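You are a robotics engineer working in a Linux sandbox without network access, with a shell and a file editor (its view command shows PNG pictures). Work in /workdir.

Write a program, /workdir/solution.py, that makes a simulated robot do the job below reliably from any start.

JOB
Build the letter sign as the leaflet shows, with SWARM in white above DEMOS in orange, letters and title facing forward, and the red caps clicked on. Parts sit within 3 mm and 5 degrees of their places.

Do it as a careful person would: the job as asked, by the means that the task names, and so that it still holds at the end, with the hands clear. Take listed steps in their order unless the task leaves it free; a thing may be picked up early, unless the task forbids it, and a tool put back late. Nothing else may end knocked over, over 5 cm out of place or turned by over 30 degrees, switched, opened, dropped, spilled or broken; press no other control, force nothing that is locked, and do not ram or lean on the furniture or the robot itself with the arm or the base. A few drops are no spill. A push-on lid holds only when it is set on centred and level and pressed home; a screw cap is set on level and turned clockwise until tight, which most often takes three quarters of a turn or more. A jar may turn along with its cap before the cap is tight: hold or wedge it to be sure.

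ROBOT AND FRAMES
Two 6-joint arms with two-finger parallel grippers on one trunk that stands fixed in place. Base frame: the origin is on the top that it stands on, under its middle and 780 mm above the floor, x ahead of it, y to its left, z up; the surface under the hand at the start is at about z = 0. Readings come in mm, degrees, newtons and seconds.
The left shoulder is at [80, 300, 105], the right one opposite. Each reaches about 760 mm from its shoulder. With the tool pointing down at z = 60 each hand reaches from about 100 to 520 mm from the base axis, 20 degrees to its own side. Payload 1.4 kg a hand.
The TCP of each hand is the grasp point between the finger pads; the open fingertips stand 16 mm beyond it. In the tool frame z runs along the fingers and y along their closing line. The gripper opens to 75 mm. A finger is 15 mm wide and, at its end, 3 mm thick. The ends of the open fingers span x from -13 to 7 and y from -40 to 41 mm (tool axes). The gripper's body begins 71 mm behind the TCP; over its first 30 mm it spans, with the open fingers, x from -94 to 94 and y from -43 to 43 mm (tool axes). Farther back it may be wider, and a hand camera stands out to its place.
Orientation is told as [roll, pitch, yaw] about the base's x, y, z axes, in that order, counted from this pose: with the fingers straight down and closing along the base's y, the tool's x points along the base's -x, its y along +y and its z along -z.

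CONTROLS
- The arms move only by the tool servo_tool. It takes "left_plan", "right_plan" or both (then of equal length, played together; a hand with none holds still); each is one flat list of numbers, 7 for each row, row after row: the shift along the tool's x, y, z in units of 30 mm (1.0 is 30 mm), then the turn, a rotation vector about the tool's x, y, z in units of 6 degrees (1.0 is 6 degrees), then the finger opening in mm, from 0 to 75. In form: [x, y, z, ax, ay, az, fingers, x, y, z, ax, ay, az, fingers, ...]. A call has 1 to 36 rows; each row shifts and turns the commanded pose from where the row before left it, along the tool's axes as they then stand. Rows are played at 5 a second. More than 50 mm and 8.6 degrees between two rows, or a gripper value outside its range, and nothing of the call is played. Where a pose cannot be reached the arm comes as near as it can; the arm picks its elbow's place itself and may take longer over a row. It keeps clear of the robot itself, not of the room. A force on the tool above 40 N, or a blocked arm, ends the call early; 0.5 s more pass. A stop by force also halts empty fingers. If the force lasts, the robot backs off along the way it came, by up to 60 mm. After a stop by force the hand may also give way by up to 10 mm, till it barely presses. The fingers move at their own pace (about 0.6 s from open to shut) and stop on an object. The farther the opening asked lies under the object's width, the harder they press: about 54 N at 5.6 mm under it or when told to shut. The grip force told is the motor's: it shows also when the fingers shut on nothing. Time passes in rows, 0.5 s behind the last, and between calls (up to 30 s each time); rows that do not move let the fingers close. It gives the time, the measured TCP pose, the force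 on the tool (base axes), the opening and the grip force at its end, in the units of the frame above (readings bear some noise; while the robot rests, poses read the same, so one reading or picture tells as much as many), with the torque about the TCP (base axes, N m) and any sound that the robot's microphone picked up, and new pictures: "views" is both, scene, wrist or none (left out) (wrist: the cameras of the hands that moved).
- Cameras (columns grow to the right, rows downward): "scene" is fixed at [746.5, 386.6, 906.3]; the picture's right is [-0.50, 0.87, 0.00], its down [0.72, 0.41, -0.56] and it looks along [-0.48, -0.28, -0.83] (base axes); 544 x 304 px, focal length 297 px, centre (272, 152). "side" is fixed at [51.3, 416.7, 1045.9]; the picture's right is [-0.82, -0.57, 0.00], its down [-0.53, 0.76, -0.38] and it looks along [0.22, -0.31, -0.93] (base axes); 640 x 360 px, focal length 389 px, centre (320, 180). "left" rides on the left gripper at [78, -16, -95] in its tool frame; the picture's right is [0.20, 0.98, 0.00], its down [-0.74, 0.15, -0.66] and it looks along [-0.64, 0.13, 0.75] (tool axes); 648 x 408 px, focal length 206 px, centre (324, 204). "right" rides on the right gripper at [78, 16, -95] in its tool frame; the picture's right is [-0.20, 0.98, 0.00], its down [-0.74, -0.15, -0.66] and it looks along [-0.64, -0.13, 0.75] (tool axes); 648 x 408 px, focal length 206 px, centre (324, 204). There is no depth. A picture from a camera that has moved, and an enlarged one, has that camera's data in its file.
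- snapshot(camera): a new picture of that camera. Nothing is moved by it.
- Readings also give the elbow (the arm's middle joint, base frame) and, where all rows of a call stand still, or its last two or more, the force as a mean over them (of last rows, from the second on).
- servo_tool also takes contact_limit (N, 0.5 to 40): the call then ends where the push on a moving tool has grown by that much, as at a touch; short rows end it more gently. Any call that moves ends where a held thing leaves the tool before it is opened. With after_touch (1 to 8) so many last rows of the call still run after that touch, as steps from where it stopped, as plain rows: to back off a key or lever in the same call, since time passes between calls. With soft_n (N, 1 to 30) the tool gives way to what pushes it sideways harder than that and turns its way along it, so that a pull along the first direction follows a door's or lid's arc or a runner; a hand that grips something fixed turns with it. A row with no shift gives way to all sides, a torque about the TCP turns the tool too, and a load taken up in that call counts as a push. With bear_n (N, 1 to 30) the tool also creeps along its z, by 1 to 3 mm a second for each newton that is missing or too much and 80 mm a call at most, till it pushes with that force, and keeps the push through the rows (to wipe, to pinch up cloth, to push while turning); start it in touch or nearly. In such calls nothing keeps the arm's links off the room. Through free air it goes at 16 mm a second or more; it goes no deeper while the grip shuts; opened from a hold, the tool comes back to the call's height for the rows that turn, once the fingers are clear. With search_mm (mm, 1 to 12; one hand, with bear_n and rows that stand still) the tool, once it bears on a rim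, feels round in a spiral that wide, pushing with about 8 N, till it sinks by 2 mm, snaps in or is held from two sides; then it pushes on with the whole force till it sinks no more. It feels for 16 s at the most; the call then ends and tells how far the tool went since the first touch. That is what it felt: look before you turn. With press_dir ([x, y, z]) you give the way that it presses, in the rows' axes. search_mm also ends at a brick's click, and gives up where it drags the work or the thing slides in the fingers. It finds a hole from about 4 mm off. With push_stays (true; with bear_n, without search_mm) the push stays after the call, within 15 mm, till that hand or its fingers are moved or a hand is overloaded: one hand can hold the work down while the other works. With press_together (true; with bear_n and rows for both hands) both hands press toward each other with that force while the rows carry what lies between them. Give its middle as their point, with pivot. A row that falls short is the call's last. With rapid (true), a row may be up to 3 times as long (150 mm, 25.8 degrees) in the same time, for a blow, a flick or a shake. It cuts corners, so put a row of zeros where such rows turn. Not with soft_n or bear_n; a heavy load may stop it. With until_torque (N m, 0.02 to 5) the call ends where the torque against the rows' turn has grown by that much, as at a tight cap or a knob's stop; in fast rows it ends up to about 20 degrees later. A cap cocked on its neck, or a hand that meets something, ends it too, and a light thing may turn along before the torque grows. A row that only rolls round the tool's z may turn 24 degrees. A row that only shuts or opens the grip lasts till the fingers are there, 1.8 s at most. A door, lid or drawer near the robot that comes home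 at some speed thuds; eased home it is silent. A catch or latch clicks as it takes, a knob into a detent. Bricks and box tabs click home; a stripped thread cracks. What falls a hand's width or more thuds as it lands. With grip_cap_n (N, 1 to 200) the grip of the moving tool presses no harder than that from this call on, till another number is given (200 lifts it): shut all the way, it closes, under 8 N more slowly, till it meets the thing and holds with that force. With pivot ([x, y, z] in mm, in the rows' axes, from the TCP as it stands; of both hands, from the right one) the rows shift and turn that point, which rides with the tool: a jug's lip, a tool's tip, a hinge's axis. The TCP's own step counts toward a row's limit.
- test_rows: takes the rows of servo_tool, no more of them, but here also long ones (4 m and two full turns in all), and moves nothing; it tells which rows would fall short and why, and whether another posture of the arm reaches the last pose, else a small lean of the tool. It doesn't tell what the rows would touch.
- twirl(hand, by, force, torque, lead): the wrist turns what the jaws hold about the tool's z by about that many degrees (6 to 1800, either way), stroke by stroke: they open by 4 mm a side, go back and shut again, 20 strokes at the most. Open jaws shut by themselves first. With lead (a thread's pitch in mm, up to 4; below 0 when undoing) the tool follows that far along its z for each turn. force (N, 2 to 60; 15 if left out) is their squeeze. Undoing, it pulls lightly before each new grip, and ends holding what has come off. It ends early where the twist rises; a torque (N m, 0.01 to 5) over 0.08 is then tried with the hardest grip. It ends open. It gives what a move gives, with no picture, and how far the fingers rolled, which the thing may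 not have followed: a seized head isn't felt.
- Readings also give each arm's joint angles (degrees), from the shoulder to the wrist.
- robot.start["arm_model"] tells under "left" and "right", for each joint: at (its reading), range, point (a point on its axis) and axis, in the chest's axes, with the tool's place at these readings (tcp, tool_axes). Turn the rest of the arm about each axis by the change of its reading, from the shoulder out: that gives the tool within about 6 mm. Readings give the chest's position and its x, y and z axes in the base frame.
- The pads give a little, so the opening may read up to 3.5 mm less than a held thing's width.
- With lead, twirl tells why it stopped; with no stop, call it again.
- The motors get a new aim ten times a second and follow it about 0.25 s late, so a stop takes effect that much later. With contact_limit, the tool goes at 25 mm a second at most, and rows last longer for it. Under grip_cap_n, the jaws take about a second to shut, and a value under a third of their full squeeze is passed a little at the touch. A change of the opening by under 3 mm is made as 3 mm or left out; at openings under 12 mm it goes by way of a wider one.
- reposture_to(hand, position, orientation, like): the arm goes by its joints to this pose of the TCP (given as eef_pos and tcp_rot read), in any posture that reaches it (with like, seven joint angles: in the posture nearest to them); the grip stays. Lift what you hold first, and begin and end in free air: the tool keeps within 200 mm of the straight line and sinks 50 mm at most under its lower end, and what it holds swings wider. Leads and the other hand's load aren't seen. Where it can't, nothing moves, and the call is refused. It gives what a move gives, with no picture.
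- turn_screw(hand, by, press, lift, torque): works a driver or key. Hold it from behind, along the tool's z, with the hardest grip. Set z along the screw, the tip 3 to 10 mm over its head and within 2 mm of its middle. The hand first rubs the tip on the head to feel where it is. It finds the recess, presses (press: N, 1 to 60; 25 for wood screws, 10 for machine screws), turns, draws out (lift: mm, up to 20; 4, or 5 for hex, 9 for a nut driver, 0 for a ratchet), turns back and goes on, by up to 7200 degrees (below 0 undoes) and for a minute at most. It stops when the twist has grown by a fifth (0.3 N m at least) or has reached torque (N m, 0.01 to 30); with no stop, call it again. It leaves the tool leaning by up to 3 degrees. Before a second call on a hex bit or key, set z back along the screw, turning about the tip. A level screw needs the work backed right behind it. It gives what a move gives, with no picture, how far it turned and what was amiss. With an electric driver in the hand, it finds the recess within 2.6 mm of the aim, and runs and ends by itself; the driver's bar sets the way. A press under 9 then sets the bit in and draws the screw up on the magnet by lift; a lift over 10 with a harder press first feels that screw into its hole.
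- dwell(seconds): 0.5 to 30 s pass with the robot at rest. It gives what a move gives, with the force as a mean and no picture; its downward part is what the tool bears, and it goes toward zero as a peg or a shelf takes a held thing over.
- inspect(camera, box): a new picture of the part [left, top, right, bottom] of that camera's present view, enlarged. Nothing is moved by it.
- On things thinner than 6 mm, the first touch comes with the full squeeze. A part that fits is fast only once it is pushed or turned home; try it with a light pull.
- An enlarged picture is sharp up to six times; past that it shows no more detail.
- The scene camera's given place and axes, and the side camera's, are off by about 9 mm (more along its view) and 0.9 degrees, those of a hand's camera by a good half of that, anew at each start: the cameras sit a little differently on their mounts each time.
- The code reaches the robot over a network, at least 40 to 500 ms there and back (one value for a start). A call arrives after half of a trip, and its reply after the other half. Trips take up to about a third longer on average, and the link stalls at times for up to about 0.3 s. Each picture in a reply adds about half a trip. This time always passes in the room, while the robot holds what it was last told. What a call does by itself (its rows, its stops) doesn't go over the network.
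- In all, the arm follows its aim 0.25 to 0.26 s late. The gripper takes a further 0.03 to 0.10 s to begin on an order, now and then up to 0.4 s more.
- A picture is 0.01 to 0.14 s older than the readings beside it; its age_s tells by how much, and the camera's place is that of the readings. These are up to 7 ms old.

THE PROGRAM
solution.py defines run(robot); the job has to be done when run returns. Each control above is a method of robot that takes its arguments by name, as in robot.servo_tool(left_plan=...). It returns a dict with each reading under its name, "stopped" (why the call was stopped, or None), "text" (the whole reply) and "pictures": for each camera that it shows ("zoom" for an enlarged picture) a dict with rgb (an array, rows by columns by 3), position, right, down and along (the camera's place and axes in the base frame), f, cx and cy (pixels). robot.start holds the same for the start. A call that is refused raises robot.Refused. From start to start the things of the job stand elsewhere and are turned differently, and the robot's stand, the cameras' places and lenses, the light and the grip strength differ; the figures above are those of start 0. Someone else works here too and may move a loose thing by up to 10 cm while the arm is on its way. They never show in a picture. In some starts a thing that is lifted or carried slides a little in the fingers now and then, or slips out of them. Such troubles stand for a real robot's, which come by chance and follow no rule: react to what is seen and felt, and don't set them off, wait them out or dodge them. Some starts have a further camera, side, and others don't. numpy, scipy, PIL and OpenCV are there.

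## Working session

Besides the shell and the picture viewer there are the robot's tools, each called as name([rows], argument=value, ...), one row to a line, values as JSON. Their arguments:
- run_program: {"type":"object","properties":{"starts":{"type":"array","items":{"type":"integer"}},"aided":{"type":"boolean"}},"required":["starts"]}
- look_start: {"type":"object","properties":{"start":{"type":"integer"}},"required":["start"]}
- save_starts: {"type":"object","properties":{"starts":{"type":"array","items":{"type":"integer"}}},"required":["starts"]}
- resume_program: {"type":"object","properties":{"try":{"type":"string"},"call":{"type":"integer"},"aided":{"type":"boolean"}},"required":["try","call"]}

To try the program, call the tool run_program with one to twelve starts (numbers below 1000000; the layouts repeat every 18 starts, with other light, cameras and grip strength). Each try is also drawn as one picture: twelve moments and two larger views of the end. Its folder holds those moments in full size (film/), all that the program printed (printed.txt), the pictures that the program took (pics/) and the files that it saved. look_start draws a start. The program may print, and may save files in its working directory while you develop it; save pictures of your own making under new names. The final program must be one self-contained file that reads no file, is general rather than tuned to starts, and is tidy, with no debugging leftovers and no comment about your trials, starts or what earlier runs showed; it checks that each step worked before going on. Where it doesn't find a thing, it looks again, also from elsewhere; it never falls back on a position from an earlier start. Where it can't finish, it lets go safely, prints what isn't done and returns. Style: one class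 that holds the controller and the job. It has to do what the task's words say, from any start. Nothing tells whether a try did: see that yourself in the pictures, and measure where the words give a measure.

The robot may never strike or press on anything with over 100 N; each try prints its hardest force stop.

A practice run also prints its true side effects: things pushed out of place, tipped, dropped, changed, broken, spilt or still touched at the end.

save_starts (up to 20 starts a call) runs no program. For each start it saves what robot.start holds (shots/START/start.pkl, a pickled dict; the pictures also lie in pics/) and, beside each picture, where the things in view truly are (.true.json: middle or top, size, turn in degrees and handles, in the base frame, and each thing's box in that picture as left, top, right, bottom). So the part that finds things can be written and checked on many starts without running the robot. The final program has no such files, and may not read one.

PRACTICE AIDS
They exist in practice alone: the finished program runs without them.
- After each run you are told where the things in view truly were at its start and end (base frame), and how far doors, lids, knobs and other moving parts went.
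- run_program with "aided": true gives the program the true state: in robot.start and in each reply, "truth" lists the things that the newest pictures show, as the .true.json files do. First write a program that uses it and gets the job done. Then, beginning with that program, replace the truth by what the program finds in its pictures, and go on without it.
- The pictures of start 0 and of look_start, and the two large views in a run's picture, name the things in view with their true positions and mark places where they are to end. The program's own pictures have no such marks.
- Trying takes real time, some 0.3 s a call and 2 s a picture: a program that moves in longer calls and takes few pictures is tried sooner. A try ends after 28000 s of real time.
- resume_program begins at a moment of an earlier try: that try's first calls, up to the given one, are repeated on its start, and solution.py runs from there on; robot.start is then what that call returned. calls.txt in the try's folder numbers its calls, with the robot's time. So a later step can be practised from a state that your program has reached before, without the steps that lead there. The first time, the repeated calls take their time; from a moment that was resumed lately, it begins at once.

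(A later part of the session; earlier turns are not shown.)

run_program(starts=[56,58,63,64,68,69,70,71,84])

```text
start 56: the program ran to its end; ended at 1397 s after 1008 calls; force stops 0; side effects: none; picture: runs/037_start56/film.png
truly, at the start (base frame, mm): sign base middle [226.0, 71.0, 28.0], turned -108.0 degrees; title block middle [217.0, -163.0, 20.0], turned 116.0 degrees; letter rail middle [394.0, 82.0, 14.0], turned -90.0 degrees; letter rail middle [463.0, 82.0, 14.0], turned -90.0 degrees; square riser middle [457.0, -168.0, 55.0], turned -90.0 degrees; square riser middle [457.0, -243.0, 55.0], turned -90.0 degrees; sign letter s middle [312.0, -163.0, 32.0], turned -90.0 degrees; sign letter w middle [326.0, 395.0, 32.0], turned -1.0 degrees; sign letter a middle [373.0, -240.0, 32.0], turned 50.0 degrees; sign letter r middle [225.0, 315.0, 32.0], turned -157.0 degrees; sign letter m middle [382.0, 412.0, 32.0], turned -90.0 degrees; sign letter d middle [328.0, 315.0, 32.0], turned 103.0 degrees; sign letter e middle [388.0, -144.0, 32.0], turned -51.0 degrees; sign letter m middle [231.0, 378.0, 32.0], turned -81.0 degrees; sign letter o middle [317.0, -248.0, 32.0], turned -90.0 degrees; sign letter s middle [421.0, 332.0, 32.0], turned -114.0 degrees
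truly, at the end (base frame, mm): sign base middle [226.0, 71.0, 28.0], turned -108.0 degrees; letter rail middle [262.0, 59.0, 90.0], turned -108.0 degrees; letter rail middle [209.0, 76.0, 30.0], turned -108.0 degrees; square riser middle [213.0, -94.0, 61.0], turned 163.0 degrees; square riser middle [311.0, 212.0, 61.0], turned -108.0 degrees; sign letter s middle [297.0, 170.0, 116.0], turned -107.0 degrees; sign letter w middle [280.0, 115.0, 116.0], turned 72.0 degrees; sign letter a middle [262.0, 59.0, 116.0], turned 72.0 degrees; sign letter r middle [245.0, 4.0, 116.0], turned -108.0 degrees; sign letter m middle [227.0, -51.0, 116.0], turned 72.0 degrees; sign letter d middle [244.0, 187.0, 56.0], turned -108.0 degrees; sign letter e middle [226.0, 131.0, 56.0], turned -108.0 degrees; sign letter m middle [209.0, 77.0, 56.0], turned -108.0 degrees; sign letter o middle [191.0, 21.0, 56.0], turned -108.0 degrees; sign letter s middle [173.0, -35.0, 56.0], turned -108.0 degrees; locking cap middle [160.0, -77.0, 48.0], turned 122.0 degrees
no cap is in sight
the lower right cap does not go in
the lower right cap does not go in
the white W has slid in the fingers
The sign is built.

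start 58: the program ran to its end; ended at 548 s after 309 calls; force stops 0; side effects: none; picture: runs/037_start58/film.png
truly, at the start (base frame, mm): sign base middle [252.0, 154.0, 28.0], turned -96.0 degrees; title block middle [372.0, -177.0, 20.0], turned 178.0 degrees; letter rail middle [394.0, 132.0, 14.0], turned -90.0 degrees; letter rail middle [463.0, 132.0, 14.0], turned -90.0 degrees; square riser middle [457.0, -118.0, 55.0], turned -90.0 degrees; square riser middle [457.0, -193.0, 55.0], turned -90.0 degrees; sign letter s middle [297.0, -133.0, 32.0], turned -86.0 degrees; sign letter w middle [317.0, 462.0, 32.0], turned -90.0 degrees; sign letter a middle [382.0, -118.0, 32.0], turned -90.0 degrees; sign letter r middle [252.0, 377.0, 32.0], turned -90.0 degrees; sign letter m middle [383.0, 450.0, 32.0], turned -45.0 degrees; sign letter d middle [301.0, 381.0, 32.0], turned -72.0 degrees; sign letter e middle [231.0, -104.0, 32.0], turned 133.0 degrees; sign letter m middle [227.0, 463.0, 32.0], turned -157.0 degrees; sign letter o middle [317.0, -198.0, 32.0], turned -90.0 degrees; sign letter s middle [382.0, 377.0, 32.0], turned -90.0 degrees
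truly, at the end (base frame, mm): sign base middle [252.0, 154.0, 28.0], turned -96.0 degrees; title block middle [202.0, 160.0, 26.0], turned -97.0 degrees; letter rail middle [394.0, 132.0, 14.0], turned -90.0 degrees; letter rail middle [463.0, 132.0, 14.0], turned -90.0 degrees; square riser middle [307.0, 310.0, 61.0], turned 174.0 degrees; square riser middle [88.0, -22.0, 12.0], turned 30.0 degrees; sign letter s middle [297.0, -133.0, 32.0], turned -86.0 degrees; sign letter w middle [317.0, 462.0, 32.0], turned -90.0 degrees; sign letter a middle [382.0, -118.0, 32.0], turned -90.0 degrees; sign letter r middle [252.0, 377.0, 32.0], turned -90.0 degrees; sign letter m middle [383.0, 450.0, 32.0], turned -45.0 degrees; sign letter d middle [301.0, 381.0, 32.0], turned -72.0 degrees; sign letter e middle [231.0, -104.0, 32.0], turned 133.0 degrees; sign letter m middle [227.0, 463.0, 32.0], turned -157.0 degrees; sign letter o middle [317.0, -198.0, 32.0], turned -90.0 degrees; sign letter s middle [382.0, 377.0, 32.0], turned -90.0 degrees
the riser is not where it was
no grasp on the riser leads to its seat
no grasp on the riser leads to its seat
no grasp on the riser leads to its seat
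no grasp on the riser leads to its seat
no grasp on the riser leads to its seat
Not done: right riser, upper rail, lower rail, lower left cap, upper l

start 63: the program ran to its end; ended at 1031 s after 748 calls; force stops 0; side effects: none; picture: runs/037_start63/film.png
truly, at the start (base frame, mm): sign base middle [208.0, 73.0, 26.0], turned 98.0 degrees; title block middle [385.0, -256.0, 20.0], turned -8.0 degrees; letter rail middle [394.0, 82.0, 14.0], turned -90.0 degrees; letter rail middle [463.0, 82.0, 14.0], turned -90.0 degrees; square riser middle [457.0, -168.0, 55.0], turned -90.0 degrees; square riser middle [457.0, -243.0, 55.0], turned -90.0 degrees; sign letter s middle [262.0, -247.0, 32.0], turned 64.0 degrees; sign letter w middle [254.0, 298.0, 32.0], turned -155.0 degrees; sign letter a middle [333.0, 34.0, 32.0], turned -121.0 degrees; sign letter r middle [251.0, 353.0, 32.0], turned 14.0 degrees; sign letter m middle [402.0, 412.0, 32.0], turned -61.0 degrees; sign letter d middle [317.0, 327.0, 32.0], turned -90.0 degrees; sign letter e middle [214.0, -215.0, 32.0], turned 88.0 degrees; sign letter m middle [344.0, 145.0, 32.0], turned 78.0 degrees; sign letter o middle [359.0, -151.0, 32.0], turned -42.0 degrees; sign letter s middle [382.0, 327.0, 32.0], turned -90.0 degrees
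truly, at the end (base frame, mm): sign base middle [207.0, 73.0, 26.0], turned 98.0 degrees; title block middle [256.0, 80.0, 27.0], turned 98.0 degrees; letter rail middle [225.0, 76.0, 29.0], turned -82.0 degrees; letter rail middle [165.0, 67.0, 86.0], turned -82.0 degrees; square riser middle [144.0, 227.0, 56.0], turned 8.0 degrees; square riser middle [191.0, -92.0, 58.0], turned 8.0 degrees; sign letter s middle [180.0, -48.0, 112.0], turned 98.0 degrees; sign letter w middle [171.0, 10.0, 112.0], turned 99.0 degrees; sign letter a middle [163.0, 67.0, 112.0], turned -82.0 degrees; sign letter r middle [155.0, 125.0, 111.0], turned 98.0 degrees; sign letter m middle [147.0, 182.0, 111.0], turned -82.0 degrees; sign letter d middle [240.0, -39.0, 56.0], turned 98.0 degrees; sign letter e middle [231.0, 19.0, 56.0], turned 98.0 degrees; sign letter m middle [223.0, 76.0, 55.0], turned 98.0 degrees; sign letter o middle [214.0, 133.0, 55.0], turned 98.0 degrees; sign letter s middle [206.0, 191.0, 55.0], turned 98.0 degrees
the white M slipped out of the fingers
The sign is built.

start 64: the program ran to its end; ended at 1153 s after 793 calls; force stops 0; side effects: none; picture: runs/037_start64/film.png
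truly, at the start (base frame, mm): sign base middle [281.0, -18.0, 28.0], turned -90.0 degrees; title block middle [247.0, -263.0, 20.0], turned -90.0 degrees; letter rail middle [394.0, -18.0, 14.0], turned -90.0 degrees; letter rail middle [463.0, -18.0, 14.0], turned -90.0 degrees; square riser middle [457.0, -268.0, 55.0], turned -90.0 degrees; square riser middle [457.0, -343.0, 55.0], turned -90.0 degrees; sign letter s middle [330.0, -246.0, 32.0], turned 56.0 degrees; sign letter w middle [325.0, 245.0, 32.0], turned -78.0 degrees; sign letter a middle [396.0, -286.0, 32.0], turned 7.0 degrees; sign letter r middle [259.0, 245.0, 32.0], turned -131.0 degrees; sign letter m middle [382.0, 312.0, 32.0], turned -90.0 degrees; sign letter d middle [324.0, 193.0, 32.0], turned 179.0 degrees; sign letter e middle [201.0, -341.0, 30.0], turned -43.0 degrees; sign letter m middle [298.0, 311.0, 32.0], turned 133.0 degrees; sign letter o middle [317.0, -348.0, 32.0], turned -90.0 degrees; sign letter s middle [406.0, 247.0, 32.0], turned -87.0 degrees
truly, at the end (base frame, mm): sign base middle [281.0, -18.0, 28.0], turned -90.0 degrees; title block middle [231.0, -18.0, 26.0], turned -90.0 degrees; letter rail middle [319.0, -19.0, 90.0], turned -90.0 degrees; letter rail middle [263.0, -18.0, 30.0], turned -90.0 degrees; square riser middle [319.0, -179.0, 61.0], turned -90.0 degrees; square riser middle [319.0, 143.0, 61.0], turned 0.0 degrees; sign letter s middle [319.0, 98.0, 116.0], turned -90.0 degrees; sign letter w middle [318.0, 39.0, 116.0], turned -90.0 degrees; sign letter a middle [319.0, -18.0, 116.0], turned 90.0 degrees; sign letter r middle [319.0, -76.0, 116.0], turned -90.0 degrees; sign letter m middle [319.0, -134.0, 116.0], turned -90.0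 degrees; sign letter d middle [262.0, 98.0, 56.0], turned -90.0 degrees; sign letter e middle [263.0, 40.0, 56.0], turned -90.0 degrees; sign letter m middle [263.0, -17.0, 56.0], turned 90.0 degrees; sign letter o middle [263.0, -76.0, 56.0], turned -90.0 degrees; sign letter s middle [263.0, -134.0, 56.0], turned -90.0 degrees
The sign is built.

start 68: the program ran to its end; ended at 948 s after 787 calls; force stops 0; side effects: none; picture: runs/037_start68/film.png
truly, at the start (base frame, mm): sign base middle [281.0, 82.0, 28.0], turned -90.0 degrees; title block middle [422.0, -143.0, 20.0], turned 89.0 degrees; letter rail middle [394.0, 82.0, 14.0], turned -90.0 degrees; letter rail middle [463.0, 82.0, 14.0], turned -90.0 degrees; square riser middle [457.0, -168.0, 55.0], turned -90.0 degrees; square riser middle [457.0, -243.0, 55.0], turned -90.0 degrees; sign letter s middle [355.0, -139.0, 32.0], turned 69.0 degrees; sign letter w middle [317.0, 412.0, 32.0], turned -90.0 degrees; sign letter a middle [369.0, -205.0, 32.0], turned 150.0 degrees; sign letter r middle [254.0, 347.0, 32.0], turned -165.0 degrees; sign letter m middle [376.0, 389.0, 32.0], turned 75.0 degrees; sign letter d middle [317.0, 327.0, 32.0], turned -90.0 degrees; sign letter e middle [247.0, -125.0, 32.0], turned 5.0 degrees; sign letter m middle [252.0, 412.0, 32.0], turned -90.0 degrees; sign letter o middle [249.0, -185.0, 32.0], turned 25.0 degrees; sign letter s middle [374.0, 317.0, 32.0], turned 155.0 degrees
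truly, at the end (base frame, mm): sign base middle [281.0, 82.0, 28.0], turned -90.0 degrees; title block middle [231.0, 82.0, 26.0], turned -90.0 degrees; letter rail middle [319.0, 82.0, 90.0], turned -90.0 degrees; letter rail middle [263.0, 82.0, 30.0], turned -90.0 degrees; square riser middle [319.0, 243.0, 61.0], turned 0.0 degrees; square riser middle [319.0, -79.0, 61.0], turned -90.0 degrees; sign letter s middle [320.0, 198.0, 116.0], turned -90.0 degrees; sign letter w middle [319.0, 140.0, 116.0], turned -90.0 degrees; sign letter a middle [319.0, 82.0, 116.0], turned -90.0 degrees; sign letter r middle [320.0, 25.0, 116.0], turned -90.0 degrees; sign letter m middle [319.0, -33.0, 116.0], turned -90.0 degrees; sign letter d middle [263.0, 198.0, 56.0], turned -90.0 degrees; sign letter e middle [263.0, 140.0, 56.0], turned -90.0 degrees; sign letter m middle [263.0, 82.0, 56.0], turned 90.0 degrees; sign letter o middle [263.0, 24.0, 56.0], turned 90.0 degrees; sign letter s middle [263.0, -35.0, 56.0], turned -90.0 degrees
the cap is not where it was
The sign is built.

start 69: the program ran to its end; ended at 902 s after 686 calls; force stops 0; side effects: none; picture: runs/037_start69/film.png
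truly, at the start (base frame, mm): sign base middle [205.0, -16.0, 28.0], turned -107.0 degrees; title block middle [230.0, -281.0, 20.0], turned -68.0 degrees; letter rail middle [394.0, -18.0, 14.0], turned -90.0 degrees; letter rail middle [463.0, -18.0, 14.0], turned -90.0 degrees; square riser middle [457.0, -268.0, 55.0], turned -90.0 degrees; square riser middle [457.0, -343.0, 55.0], turned -90.0 degrees; sign letter s middle [320.0, -282.0, 32.0], turned 150.0 degrees; sign letter w middle [317.0, 312.0, 32.0], turned -90.0 degrees; sign letter a middle [398.0, -298.0, 32.0], turned -64.0 degrees; sign letter r middle [227.0, 230.0, 32.0], turned 26.0 degrees; sign letter m middle [382.0, 312.0, 32.0], turned -90.0 degrees; sign letter d middle [317.0, 227.0, 32.0], turned -90.0 degrees; sign letter e middle [252.0, -353.0, 32.0], turned -90.0 degrees; sign letter m middle [235.0, 298.0, 32.0], turned -91.0 degrees; sign letter o middle [317.0, -348.0, 32.0], turned -90.0 degrees; sign letter s middle [382.0, 227.0, 32.0], turned -90.0 degrees
truly, at the end (base frame, mm): sign base middle [204.0, -16.0, 28.0], turned -107.0 degrees; title block middle [156.0, -1.0, 23.0], turned -106.0 degrees; letter rail middle [237.0, -27.0, 92.0], turned -107.0 degrees; letter rail middle [187.0, -11.0, 29.0], turned -107.0 degrees; square riser middle [193.0, -181.0, 60.0], turned 73.0 degrees; square riser middle [285.0, 127.0, 65.0], turned 73.0 degrees; sign letter s middle [268.0, 84.0, 119.0], turned -107.0 degrees; sign letter w middle [251.0, 28.0, 118.0], turned -107.0 degrees; sign letter a middle [235.0, -28.0, 117.0], turned 73.0 degrees; sign letter r middle [218.0, -83.0, 116.0], turned -106.0 degrees; sign letter m middle [202.0, -138.0, 115.0], turned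 -107.0 degrees; sign letter d middle [218.0, 100.0, 56.0], turned -107.0 degrees; sign letter e middle [201.0, 44.0, 55.0], turned -107.0 degrees; sign letter m middle [185.0, -11.0, 54.0], turned -107.0 degrees; sign letter o middle [169.0, -67.0, 53.0], turned -107.0 degrees; sign letter s middle [152.0, -122.0, 52.0], turned -107.0 degrees
The sign is built.

start 70: the program ran to its end; ended at 985 s after 642 calls; force stops 0; side effects: none; picture: runs/037_start70/film.png
truly, at the start (base frame, mm): sign base middle [281.0, 182.0, 28.0], turned -90.0 degrees; title block middle [224.0, -34.0, 20.0], turned 177.0 degrees; letter rail middle [383.0, 212.0, 14.0], turned 89.0 degrees; letter rail middle [447.0, 164.0, 14.0], turned 89.0 degrees; square riser middle [457.0, -68.0, 55.0], turned -90.0 degrees; square riser middle [457.0, -143.0, 55.0], turned -90.0 degrees; sign letter s middle [312.0, -63.0, 32.0], turned -90.0 degrees; sign letter w middle [337.0, 513.0, 32.0], turned -74.0 degrees; sign letter a middle [372.0, -95.0, 32.0], turned -15.0 degrees; sign letter r middle [254.0, 406.0, 32.0], turned 166.0 degrees; sign letter m middle [382.0, 512.0, 32.0], turned -90.0 degrees; sign letter d middle [317.0, 427.0, 32.0], turned -90.0 degrees; sign letter e middle [346.0, -153.0, 32.0], turned -78.0 degrees; sign letter m middle [224.0, 495.0, 32.0], turned 140.0 degrees; sign letter o middle [255.0, -96.0, 32.0], turned 6.0 degrees; sign letter s middle [382.0, 427.0, 32.0], turned -90.0 degrees
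truly, at the end (base frame, mm): sign base middle [281.0, 182.0, 28.0], turned -90.0 degrees; title block middle [231.0, 182.0, 26.0], turned -90.0 degrees; letter rail middle [320.0, 182.0, 90.0], turned 90.0 degrees; letter rail middle [263.0, 182.0, 30.0], turned -90.0 degrees; square riser middle [319.0, 343.0, 61.0], turned -90.0 degrees; square riser middle [319.0, 21.0, 61.0], turned 0.0 degrees; sign letter s middle [320.0, 298.0, 116.0], turned -90.0 degrees; sign letter w middle [319.0, 240.0, 116.0], turned -90.0 degrees; sign letter a middle [320.0, 182.0, 116.0], turned -90.0 degrees; sign letter r middle [320.0, 124.0, 116.0], turned -90.0 degrees; sign letter m middle [319.0, 65.0, 116.0], turned 90.0 degrees; sign letter d middle [263.0, 298.0, 56.0], turned -90.0 degrees; sign letter e middle [263.0, 240.0, 56.0], turned -90.0 degrees; sign letter m middle [263.0, 181.0, 56.0], turned 89.0 degrees; sign letter o middle [263.0, 124.0, 56.0], turned 90.0 degrees; sign letter s middle [262.0, 66.0, 56.0], turned -90.0 degrees
The sign is built.

start 71: the program ran to its end; ended at 950 s after 797 calls; force stops 0; side effects: none; picture: runs/037_start71/film.png
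truly, at the start (base frame, mm): sign base middle [281.0, 32.0, 28.0], turned -90.0 degrees; title block middle [243.0, -238.0, 20.0], turned -39.0 degrees; letter rail middle [394.0, 32.0, 14.0], turned -90.0 degrees; letter rail middle [463.0, 32.0, 14.0], turned -90.0 degrees; square riser middle [457.0, -218.0, 55.0], turned -90.0 degrees; square riser middle [457.0, -293.0, 55.0], turned -90.0 degrees; sign letter s middle [338.0, -216.0, 32.0], turned 176.0 degrees; sign letter w middle [317.0, 362.0, 32.0], turned -90.0 degrees; sign letter a middle [433.0, -177.0, 32.0], turned -2.0 degrees; sign letter r middle [254.0, 253.0, 32.0], turned -6.0 degrees; sign letter m middle [382.0, 362.0, 32.0], turned -90.0 degrees; sign letter d middle [317.0, 277.0, 32.0], turned -90.0 degrees; sign letter e middle [252.0, -303.0, 32.0], turned -90.0 degrees; sign letter m middle [202.0, 361.0, 30.0], turned 13.0 degrees; sign letter o middle [317.0, -298.0, 32.0], turned -90.0 degrees; sign letter s middle [382.0, 277.0, 32.0], turned -90.0 degrees
truly, at the end (base frame, mm): sign base middle [281.0, 32.0, 28.0], turned -90.0 degrees; letter rail middle [319.0, 32.0, 90.0], turned -90.0 degrees; letter rail middle [263.0, 32.0, 30.0], turned -90.0 degrees; square riser middle [319.0, -129.0, 61.0], turned 0.0 degrees; square riser middle [319.0, 193.0, 61.0], turned 90.0 degrees; sign letter s middle [319.0, 148.0, 116.0], turned -90.0 degrees; sign letter w middle [319.0, 91.0, 116.0], turned -90.0 degrees; sign letter a middle [319.0, 32.0, 116.0], turned 90.0 degrees; sign letter r middle [319.0, -25.0, 116.0], turned -90.0 degrees; sign letter m middle [319.0, -84.0, 116.0], turned -90.0 degrees; sign letter d middle [263.0, 149.0, 56.0], turned -90.0 degrees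; sign letter e middle [263.0, 90.0, 56.0], turned -90.0 degrees; sign letter m middle [263.0, 33.0, 56.0], turned -90.0 degrees; sign letter o middle [263.0, -26.0, 56.0], turned 90.0 degrees; sign letter s middle [262.0, -83.0, 56.0], turned -90.0 degrees; locking cap middle [319.0, -129.0, 108.0], turned -66.0 degrees
the orange D slipped out of the fingers
the orange S slipped out of the fingers
The sign is built.

start 84: the program ran to its end; ended at 1053 s after 814 calls; force stops 0; side effects: none; picture: runs/037_start84/film.png
truly, at the start (base frame, mm): sign base middle [281.0, -18.0, 28.0], turned -90.0 degrees; title block middle [229.0, -256.0, 20.0], turned -123.0 degrees; letter rail middle [394.0, -18.0, 14.0], turned -90.0 degrees; letter rail middle [457.0, -26.0, 14.0], turned 87.0 degrees; square riser middle [457.0, -268.0, 55.0], turned -90.0 degrees; square riser middle [457.0, -343.0, 55.0], turned -90.0 degrees; sign letter s middle [375.0, -335.0, 32.0], turned 89.0 degrees; sign letter w middle [317.0, 312.0, 32.0], turned -90.0 degrees; sign letter a middle [419.0, -289.0, 32.0], turned 90.0 degrees; sign letter r middle [167.0, 302.0, 12.0], turned -91.0 degrees; sign letter m middle [387.0, 238.0, 32.0], turned -8.0 degrees; sign letter d middle [317.0, 227.0, 32.0], turned -90.0 degrees; sign letter e middle [322.0, -244.0, 32.0], turned -18.0 degrees; sign letter m middle [252.0, 312.0, 32.0], turned -90.0 degrees; sign letter o middle [222.0, -345.0, 32.0], turned -156.0 degrees; sign letter s middle [277.0, 210.0, 32.0], turned -88.0 degrees
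truly, at the end (base frame, mm): sign base middle [281.0, -18.0, 28.0], turned -90.0 degrees; title block middle [231.0, -18.0, 26.0], turned -90.0 degrees; letter rail middle [319.0, -18.0, 90.0], turned -90.0 degrees; letter rail middle [263.0, -18.0, 30.0], turned 90.0 degrees; square riser middle [319.0, -179.0, 61.0], turned -90.0 degrees; square riser middle [319.0, 143.0, 61.0], turned 0.0 degrees; sign letter s middle [319.0, 98.0, 116.0], turned -91.0 degrees; sign letter w middle [320.0, 40.0, 116.0], turned -90.0 degrees; sign letter a middle [319.0, -18.0, 116.0], turned 90.0 degrees; sign letter r middle [319.0, -77.0, 116.0], turned -90.0 degrees; sign letter m middle [319.0, -134.0, 116.0], turned -90.0 degrees; sign letter d middle [263.0, 98.0, 56.0], turned -90.0 degrees; sign letter e middle [262.0, 40.0, 56.0], turned -90.0 degrees; sign letter m middle [263.0, -18.0, 56.0], turned -90.0 degrees; sign letter o middle [263.0, -76.0, 56.0], turned -90.0 degrees; sign letter s middle [262.0, -134.0, 56.0], turned -90.0 degrees
the fingers met something beside the white R
the fingers met something beside the white R
the arm fell short of its goal
The sign is built.
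```

```bash
cd /workdir; sed -n '/SEAT 2 /,$p' runs/037_start58/log.txt | grep -v fingers | cut -c1-175 | head -90
```

```text
[145 228s] SEAT 2 left riser cpu 32
[145 228s] GRASP left riser riser@[ 459 -191   55] yaw-0 tilt0 right cost 5.0 w24 lean 0 at [ 0.  0. 64.]
[146 236s]  travel right [  10   27  -14  -15   -2 -101] [ 458 -191  104] err [-0.2  0.3  0.2 -0.   0.2  0.2]
[147 236s]  see#90 f206 riser 0.66 d [-0.8 -0.5 -0.4 -0.1  0.4 -4.1] tool [ 0.1 -0.4 -0.3 -0.2  0.1 -0. ] board88 oO44 riser59 wA56 wS42 oE54
[148 236s]  see#91 f526 riser 0.81 d [ 0.8  0.2  0.1 -0.1 -0.2  3.9] tool [-0.   0.   0.1  0.   0.  -0. ] board91 oO65 wA68
[148 236s]  miss 1.92
[149 239s]  glide [ 1.7  0.6 -2.7] err [ 0.8 -0.6  2.1] [-0.2  0.1  0.1] q [-0.1 -0.  -0.4  0.3  0.   0. ] F [-0.2, -0.3, 0.7] lead [ 0.2 -0.2  1. ]
[150 239s]  see#92 f523 riser 0.80 d [-0.2  0.1  0.1 -0.  -0.  -0.1] tool [-0.1  0.2  0.1 -0.   0.  -0. ] board97 oO62 wA69
[150 239s]  miss 1.37
[151 242s]  glide [ -1.    0.8 -33. ] err [-0.2  1.   1.4] [ 0.2  0.  -0.2] q [ 0.1  0.2 -0.6  0.6  0.   0. ] F [0.1, -0.1, 0.2] lead [ 0.3 -0.4  0.8]
[154 246s]  glide [ 0.  0. 12.] err [1.  0.3 0.6] [-0. -0. -0.] q [ 0.   0.2 -0.5  0.2 -0.  -0. ] F [-0.4, -0.2, -1.1] lead [ 0.1 -0.4  0.7]
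[154 246s] PLACE stage [120. -70.   0.] tilt 0 lean 0
[155 252s]  travel right [ 71  -1  26 -28  -1 -42] [118 -70  79] err [ 0.3 -0.2 -0.1  0.2 -0.1 -0.2]
[156 252s]  see#93 f206 riser -1.00 d [ 0.  0.  0. -0. -0. -0.] tool [-0.3 -0.   0.4 -0.1 -0.1  0. ] board65 base45 oO40 cap51 wS43 oE42 title43
[157 252s]  see#94 f447 riser 0.74 d [-0.1 -1.5 -3.1 -1.6  0.1 -0. ] tool [-0.1 -0.1  0.  -0.  -0.1 -0. ] board42 base51 oO48 wS47 oE56 title52
[158 255s]  glide [ 1.  -0.1 -5.7] err [-0.3 -1.2 -0.3] [-0.   0.4 -0. ] q [-0.2  0.   0.1  0.1  0.2  0.2] F [-0.7, -1.6, -0.3] lead [ 0.2 -0.2  0.7]
[159 256s]  glide [ 0.3  1.2 -5.7] err [0.2 0.7 2.4] [0.  0.1 0.2] q [-0.1  0.1 -0.6  0.6  0.  -0.2] F [1.0, 0.7, 4.9] lead [ 0.2 -0.2  0.7]
[163 262s]  glide [ 1.2  0.7 47. ] err [ 1.1 -0.2 -1.6] [0.1 0.1 0. ] q [-0.2  0.2  0.2 -0.2 -0.   0.2] F [-0.4, -0.1, -0.5] lead [ 0.1 -0.2  0.9]
[163 262s] GRASP left riser riser@[120 -69  49] yaw120 tilt0 left cost 0.0 w24 lean 0 at [ 0.  0. 64.]
[164 266s]  travel right [ -8 -22   5 -22   0   0] [ 311 -328  261] err [ 0.1 -0.  -0.1  0.1 -0.3 -0.1]
[164 266s]  REJOIN [-0.1 -0.2 -0.1 -0.4  0.2 -0.5]
[166 275s]  travel left [-72  21  -4 -14  -2 102] [121 -70 100] err [ 0.1 -0.2  0.4 -0.5  0.  -0.2]
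[167 275s]  see#95 f206 riser 0.06 d [-1.4  0.6  0.7  0.1  0.2  0. ] tool [-0.4  1.   0.7 -0.2 -0.1  0. ] board57 base45 oO41 riser24 wA32 wS26 oE46
[168 275s]  see#96 f513 riser 0.12 d [-0.1 -0.1  0.1  0.  -0.  -0. ] tool [ 0.1  0.1  0.1  0.  -0.  -0. ] board49 base60 wS49 oE65
[168 275s] PRINT Trying again: the riser is not where it was
[169 278s]  glide [-0.1  0.  20. ] err [-0.2 -0.4 -1.5] [0.2 0.1 0.1] q [-0.  -0.2  0.6 -0.7 -0.  -0. ] F [-0.7, -0.1, -0.4] lead [-0.1  0.   0.3]
[170 280s]  travel left [-60  23 -18 -20   4 106] [ 248 -112  167] err [-0.1 -0.5 -0.1 -0.2  0.1 -0. ]
[173 284s]  travel left [-36  10  27 -29 -40  63] [180  41  96] err [-0.1 -0.   0.   0.2  0.2  0.4]
[175 284s] IDENT riser@[120 -69  49] yaw120 tilt0 -> DROPPED [98, 100] riser -125/0.07
[175 284s] SEARCH riser [120.11 -69.36   0.  ]
[176 288s]  travel left [-38  -9  20 -30 -44  46] [178  33 210] err [ 0.4  0.3  0.1  0.  -0.3 -0.3]
[178 291s]  travel left [-62  26 -32 -12  -4  84] [ 211 -127  212] err [ 0.2 -0.   0.2 -0.6 -0.2 -0.2]
[180 295s]  travel left [-23   8   7 -22 -37 105] [323  44 188] err [ 0.1  0.2  0.2 -0.1 -0.1 -0.4]
[182 298s]  travel left [-37  42 -50 -15 -35  89] [ 374 -110  237] err [-0.1 -0.2 -0.4  0.4  0.1  0.1]
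[184 303s]  travel left [-51  -6   8 -17 -29  31] [143  33 213] err [ 0.1 -0.3  0.2 -0.4  0.4 -0.1]
[186 306s]  travel left [-50 -33  50 -46 -17  46] [132  88 112] err [ 0.8 -1.2  0.5  0.6 -0.3 -0.6]
[189 311s]  travel left [-47  27  -8 -22 -12  88] [275 -58  97] err [-0.2  0.1 -0.  -0.3 -0.  -0. ]
[191 311s] IDENT riser@[ 91 -17  12] yaw-151 tilt90 -> riser@[ 91 -15  12] yaw-151 tilt90 [107, 109] riser 160/0.81
[191 311s] GRASP left riser riser@[ 460 -115   55] yaw-1 tilt0 right cost 5.2 w24 lean 6 at [-1.  0. 64.]
[192 318s]  travel left [  8 -22   5 -22   0   0] [315 341 277] err [-0.4 -0.6  0.7 -1.4  0.3  0.2]
[192 318s]  REJOIN [-0.4 -0.5  0.2 -0.7  0.4  0.4]
[194 322s]  travel right [ 24  42 -41  -8  -4 -26] [ 455 -116  113] err [-0.1 -0.2  0.6 -0.5 -0.   0.1]
[195 322s]  see#110 f206 riser 0.49 d [ 0.7 -1.  -0.1 -0.3 -0.2 -0.8] tool [-0.2  0.4 -0.1 -0.2  0.2  0.1] rail70 rail60 board96 wA47
[196 322s]  see#111 f546 riser 0.74 d [-0.   0.1  0.  -0.  -0.   0.4] tool [ 0. -0.  0. -0.  0.  0.] rail77 board96
[196 322s]  miss 0.16
[197 326s]  glide [  4.3  -0.1 -42.8] err [0.9 0.8 2.7] [-0.3 -0.6 -0.3] q [ 0.1 -0.4  0.  -0.3 -0.   0.2] F [2.4, 0.8, 0.7] lead [-0.2 -0.1 -0.3]
[198 327s]  glide [-0.9 -0.8 -2.7] err [-0.2  0.7  0.6] [-0.  -0.2  0.2] q [ 0.1 -0.2  0.2 -0.1 -0.  -0.2] F [-0.1, -1.7, -0.9] lead [-0.2 -0.2 -0.4]
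[201 331s]  glide [ 0.  0. 12.] err [-0.5 -0.1 -2.9] [0.1 0.2 0. ] q [ 0.   0.   0.6 -0.4 -0.  -0.1] F [-2.0, -0.7, -1.4] lead [-0.1 -0.2  0.5]
[201 331s] PLACE stage [135.  35.   0.] tilt 0 lean 6
[202 336s]  travel right [ 81  18   3 -30  -1   8] [135  32  76] err [-0.  -0.2  0.   0.1  0.1  0.1]
[203 336s]  see#112 f206 riser -1.00 d [ 0. -0. -0.  0.  0. -0.] tool [-0.2  0.1 -0.2 -0.1 -0.1 -0. ] rail49 rail43 base59 oE68 riser77
[204 336s]  see#113 f445 riser 0.70 d [-0.1 -0.2  0.2 -0.   0.   0.3] tool [-0.  -0.1  0.  -0.  -0.   0. ] rail60 base73 riser72
[205 339s]  glide [ 0.3  0.2 -9.6] err [ 0.3 -0.8 -0.3] [-0.   0.4 -0.3] q [-0.   0.2 -0.1  0.3 -0.   0.3] F [0.4, -0.3, 0.4] lead [-0.2  0.   0.5]
[206 340s]  glide [-0.3  0.8 -5.7] err [ 0.2 -0.3  1.9] [ 0.   0.1 -0. ] q [-0.  -0.1 -0.3  0.4 -0.   0. ] F [0.3, 1.3, 3.2] lead [-0.2  0.1  0.2]
[210 346s]  glide [-0.  -5.6 54.7] err [-0.3 -0.  -2.6] [ 0.   0.1 -0. ] q [ 0.1  0.1  0.5 -0.5 -0.1 -0.1] F [-0.7, -0.5, -1.3] lead [-0.1  0.1  0.9]
[210 346s] GRASP left riser riser@[135  35  49] yaw180 tilt0 left cost 0.0 w24 lean 0 at [ 0.  0. 64.]
[211 350s]  travel right [ -8 -22   5 -22   0   0] [ 313 -327  262] err [ 0.2 -0.1  0.  -0.3 -0.  -0.1]
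[211 350s]  REJOIN [ 0.6  0.1 -0.5  1.5 -0.1 -0.5]
[213 356s]  travel left [-74  13   7 -16  -1 -16] [136  35 102] err [ 0.2 -0.1 -0.2  0.1  0.1  0.1]
[214 356s]  see#114 f206 riser 0.66 d [-0.6  1.2  0.5  0.1 -0.1 -0.5] tool [ 0.6 -0.4  0.4 -0.2  0.1  0.1] rail59 rail64 board65 base64 wA34 wS34 title73 riser55
[215 356s]  see#115 f522 riser 0.78 d [ 0.2 -0.   0.2  0.  -0.1  0.1] tool [ 0.1 -0.1  0.2 -0.1  0.   0. ] base71 riser72
[215 356s]  miss 0.93
[216 360s]  glide [ -0.2  -0.9 -36.7] err [-0.1  0.7 -0.2] [ 0.2  0.3 -0.2] q [ 0.1  0.2 -0.1  0.2 -0.1  0.1] F [-0.7, -0.1, 0.6] lead [-0.2 -0.  -0.1]
[219 364s]  glide [ 0.  0. 12.] err [ 0.3 -1.2 -1.5] [-0.  -0.2 -0. ] q [-0.   0.2  0.1 -0.4 -0.   0. ] F [-0.2, -0.2, -1.0] lead [-0.2  0.2  0.1]
[219 364s] PLACE left riser [314. 314.  12.] tilt 0 lean 0
[220 370s]  travel left [ 12   1  21 -19  -1  71] [313 315  98] err [ 0.1  0.2 -0.   0.1  0.2  0.1]
[221 370s]  see#116 f206 riser -1.00 d [ 0.  0.  0. -0.  0.  0.] tool [ 0.1 -0.5  0.4  0.1 -0.1 -0. ] rail73 rail68 board49 base58 cap76 cap85 cap75 oM56 oD74 oS42 wR50 wM52 w
[222 370s]  see#117 f470 riser 0.75 d [-0.2  0.2  0.3 -0.1  0.1 -0. ] tool [ 0.   0.1  0.   0.   0.  -0. ] rail85 board61 base66 cap91 cap91 oM72 oD67 oS61 wR63 wM59 wW45
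[223 373s]  glide [-0.2 -1.  -3.5] err [-0.  -0.   0.6] [-0.   0.2  0.1] q [ 0.1  0.1 -0.2  0.2 -0.1 -0.2] F [0.9, 0.0, 0.5] lead [-0.2  0.1  0.1]
[224 373s]  see#118 f477 riser 0.74 d [ 0.  -0.   0.1 -0.  -0.   0. ] tool [ 0.3 -0.1 -0.2  0.   0.   0. ] rail81 board56 base65 cap92 cap92 oM72 oD79 oS60 wR69 wM62 wW56
[225 375s]  glide [-0.   0.4 -4.3] err [-1.2 -0.4 -0.6] [-0.1  0.2 -0.2] q [ 0.1 -0.1  0.3  0.  -0.1  0.1] F [-0.5, -0.1, -0.1] lead [-0.   0.2  0.2]
[226 375s]  see#119 f472 riser 0.76 d [-0. -0.  0. -0.  0. -0.] tool [-0.1 -0.3 -0.4  0.  -0.   0. ] rail83 board15 base69 cap89 cap67 oM72 oD74 oS58 wR64 wM59 wW56
[226 375s]  miss 1.21
[227 377s]  glide [ 0.9  0.2 -1.3] err [-0.5  0.1  0.9] [-0.1 -0.  -0.1] q [ 0.  -0.1 -0.1  0.2  0.   0. ] F [0.2, -0.7, 0.0] lead [0.1 0.1 0.1]
[228 377s]  see#120 f472 riser 0.76 d [-0. -0.  0. -0. -0. -0.] tool [ 0.3  0.1  0.1 -0.   0.  -0. ] rail83 board59 base72 cap90 cap89 oM75 oD76 oS60 wR60 wM56 wW44
[228 377s]  miss 0.79
[229 379s]  glide [  0.7   0.1 -15.3] err [0.  0.2 1.9] [ 0.2 -0.1 -0.1] q [ 0.  -0.3 -0.2  0.3  0.   0. ] F [-0.4, 0.6, 5.1] lead [0.1 0.1 0.1]
[229 379s]  height 0.47
[229 379s]  height 0.47
[229 379s]  height 0.47
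[233 385s]  glide [-0.2  0.  59. ] err [ 1.8  0.5 -1.1] [ 0.1 -0.  -0. ] q [ 0.   0.3 -0.  -0.4 -0.  -0. ] F [-0.5, -0.1, -0.6] lead [-0.3  0.1  0.3]
[234 385s]  see#121 f206 riser 0.61 d [-0.4 -0.4 -0.5 -0.   0.   0.4] tool [ 0.2 -0.6 -0.4  0.1 -0.  -0. ] rail71 rail68 board38 base59 cap74 cap82 cap65 oM62 oD37 oS33 wR44 w
[235 385s]  see#122 f572 riser 0.73 d [-0.1 -0.2 -0.1 -0.1 -0.  -0.2] tool [-0.  -0.  -0.1  0.   0.   0. ] rail81 base76 cap90 cap98 oM63 oD60 oS56 wR62 wM65 wW59
[235 385s] VERIFY left riser [-0.1  0.3  0.  -0.1 -0.   0.2] ok
[235 385s] SEAT 3 right riser cpu 40
[235 385s] PRINT Trying again: no grasp on the riser leads to its seat
[236 390s]  glide [-0. -0.  4.] err [ 0.6  0.2 -0.6] [ 0.1 -0.  -0.1] q [ 0.  -0.   0.1 -0.3  0.   0.1] F [-1.1, -0.1, -1.3] lead [-0.4  0.1  0.4]
[237 394s]  travel left [-50 -33  50 -46 -17  46] [133  84 112] err [ 0.1  0.1 -0.1  0.1 -0.2 -0. ]
[240 400s]  travel left [-47  27  -8 -22 -12  88] [275 -55  98] err [ 0.  -0.  -0.2  0.4  0.   0. ]
[242 400s] IDENT riser@[ 91 -15  12] yaw-151 tilt90 -> riser@[ 91 -15  12] yaw-151 tilt90 [124, 126] riser 123/0.71
```

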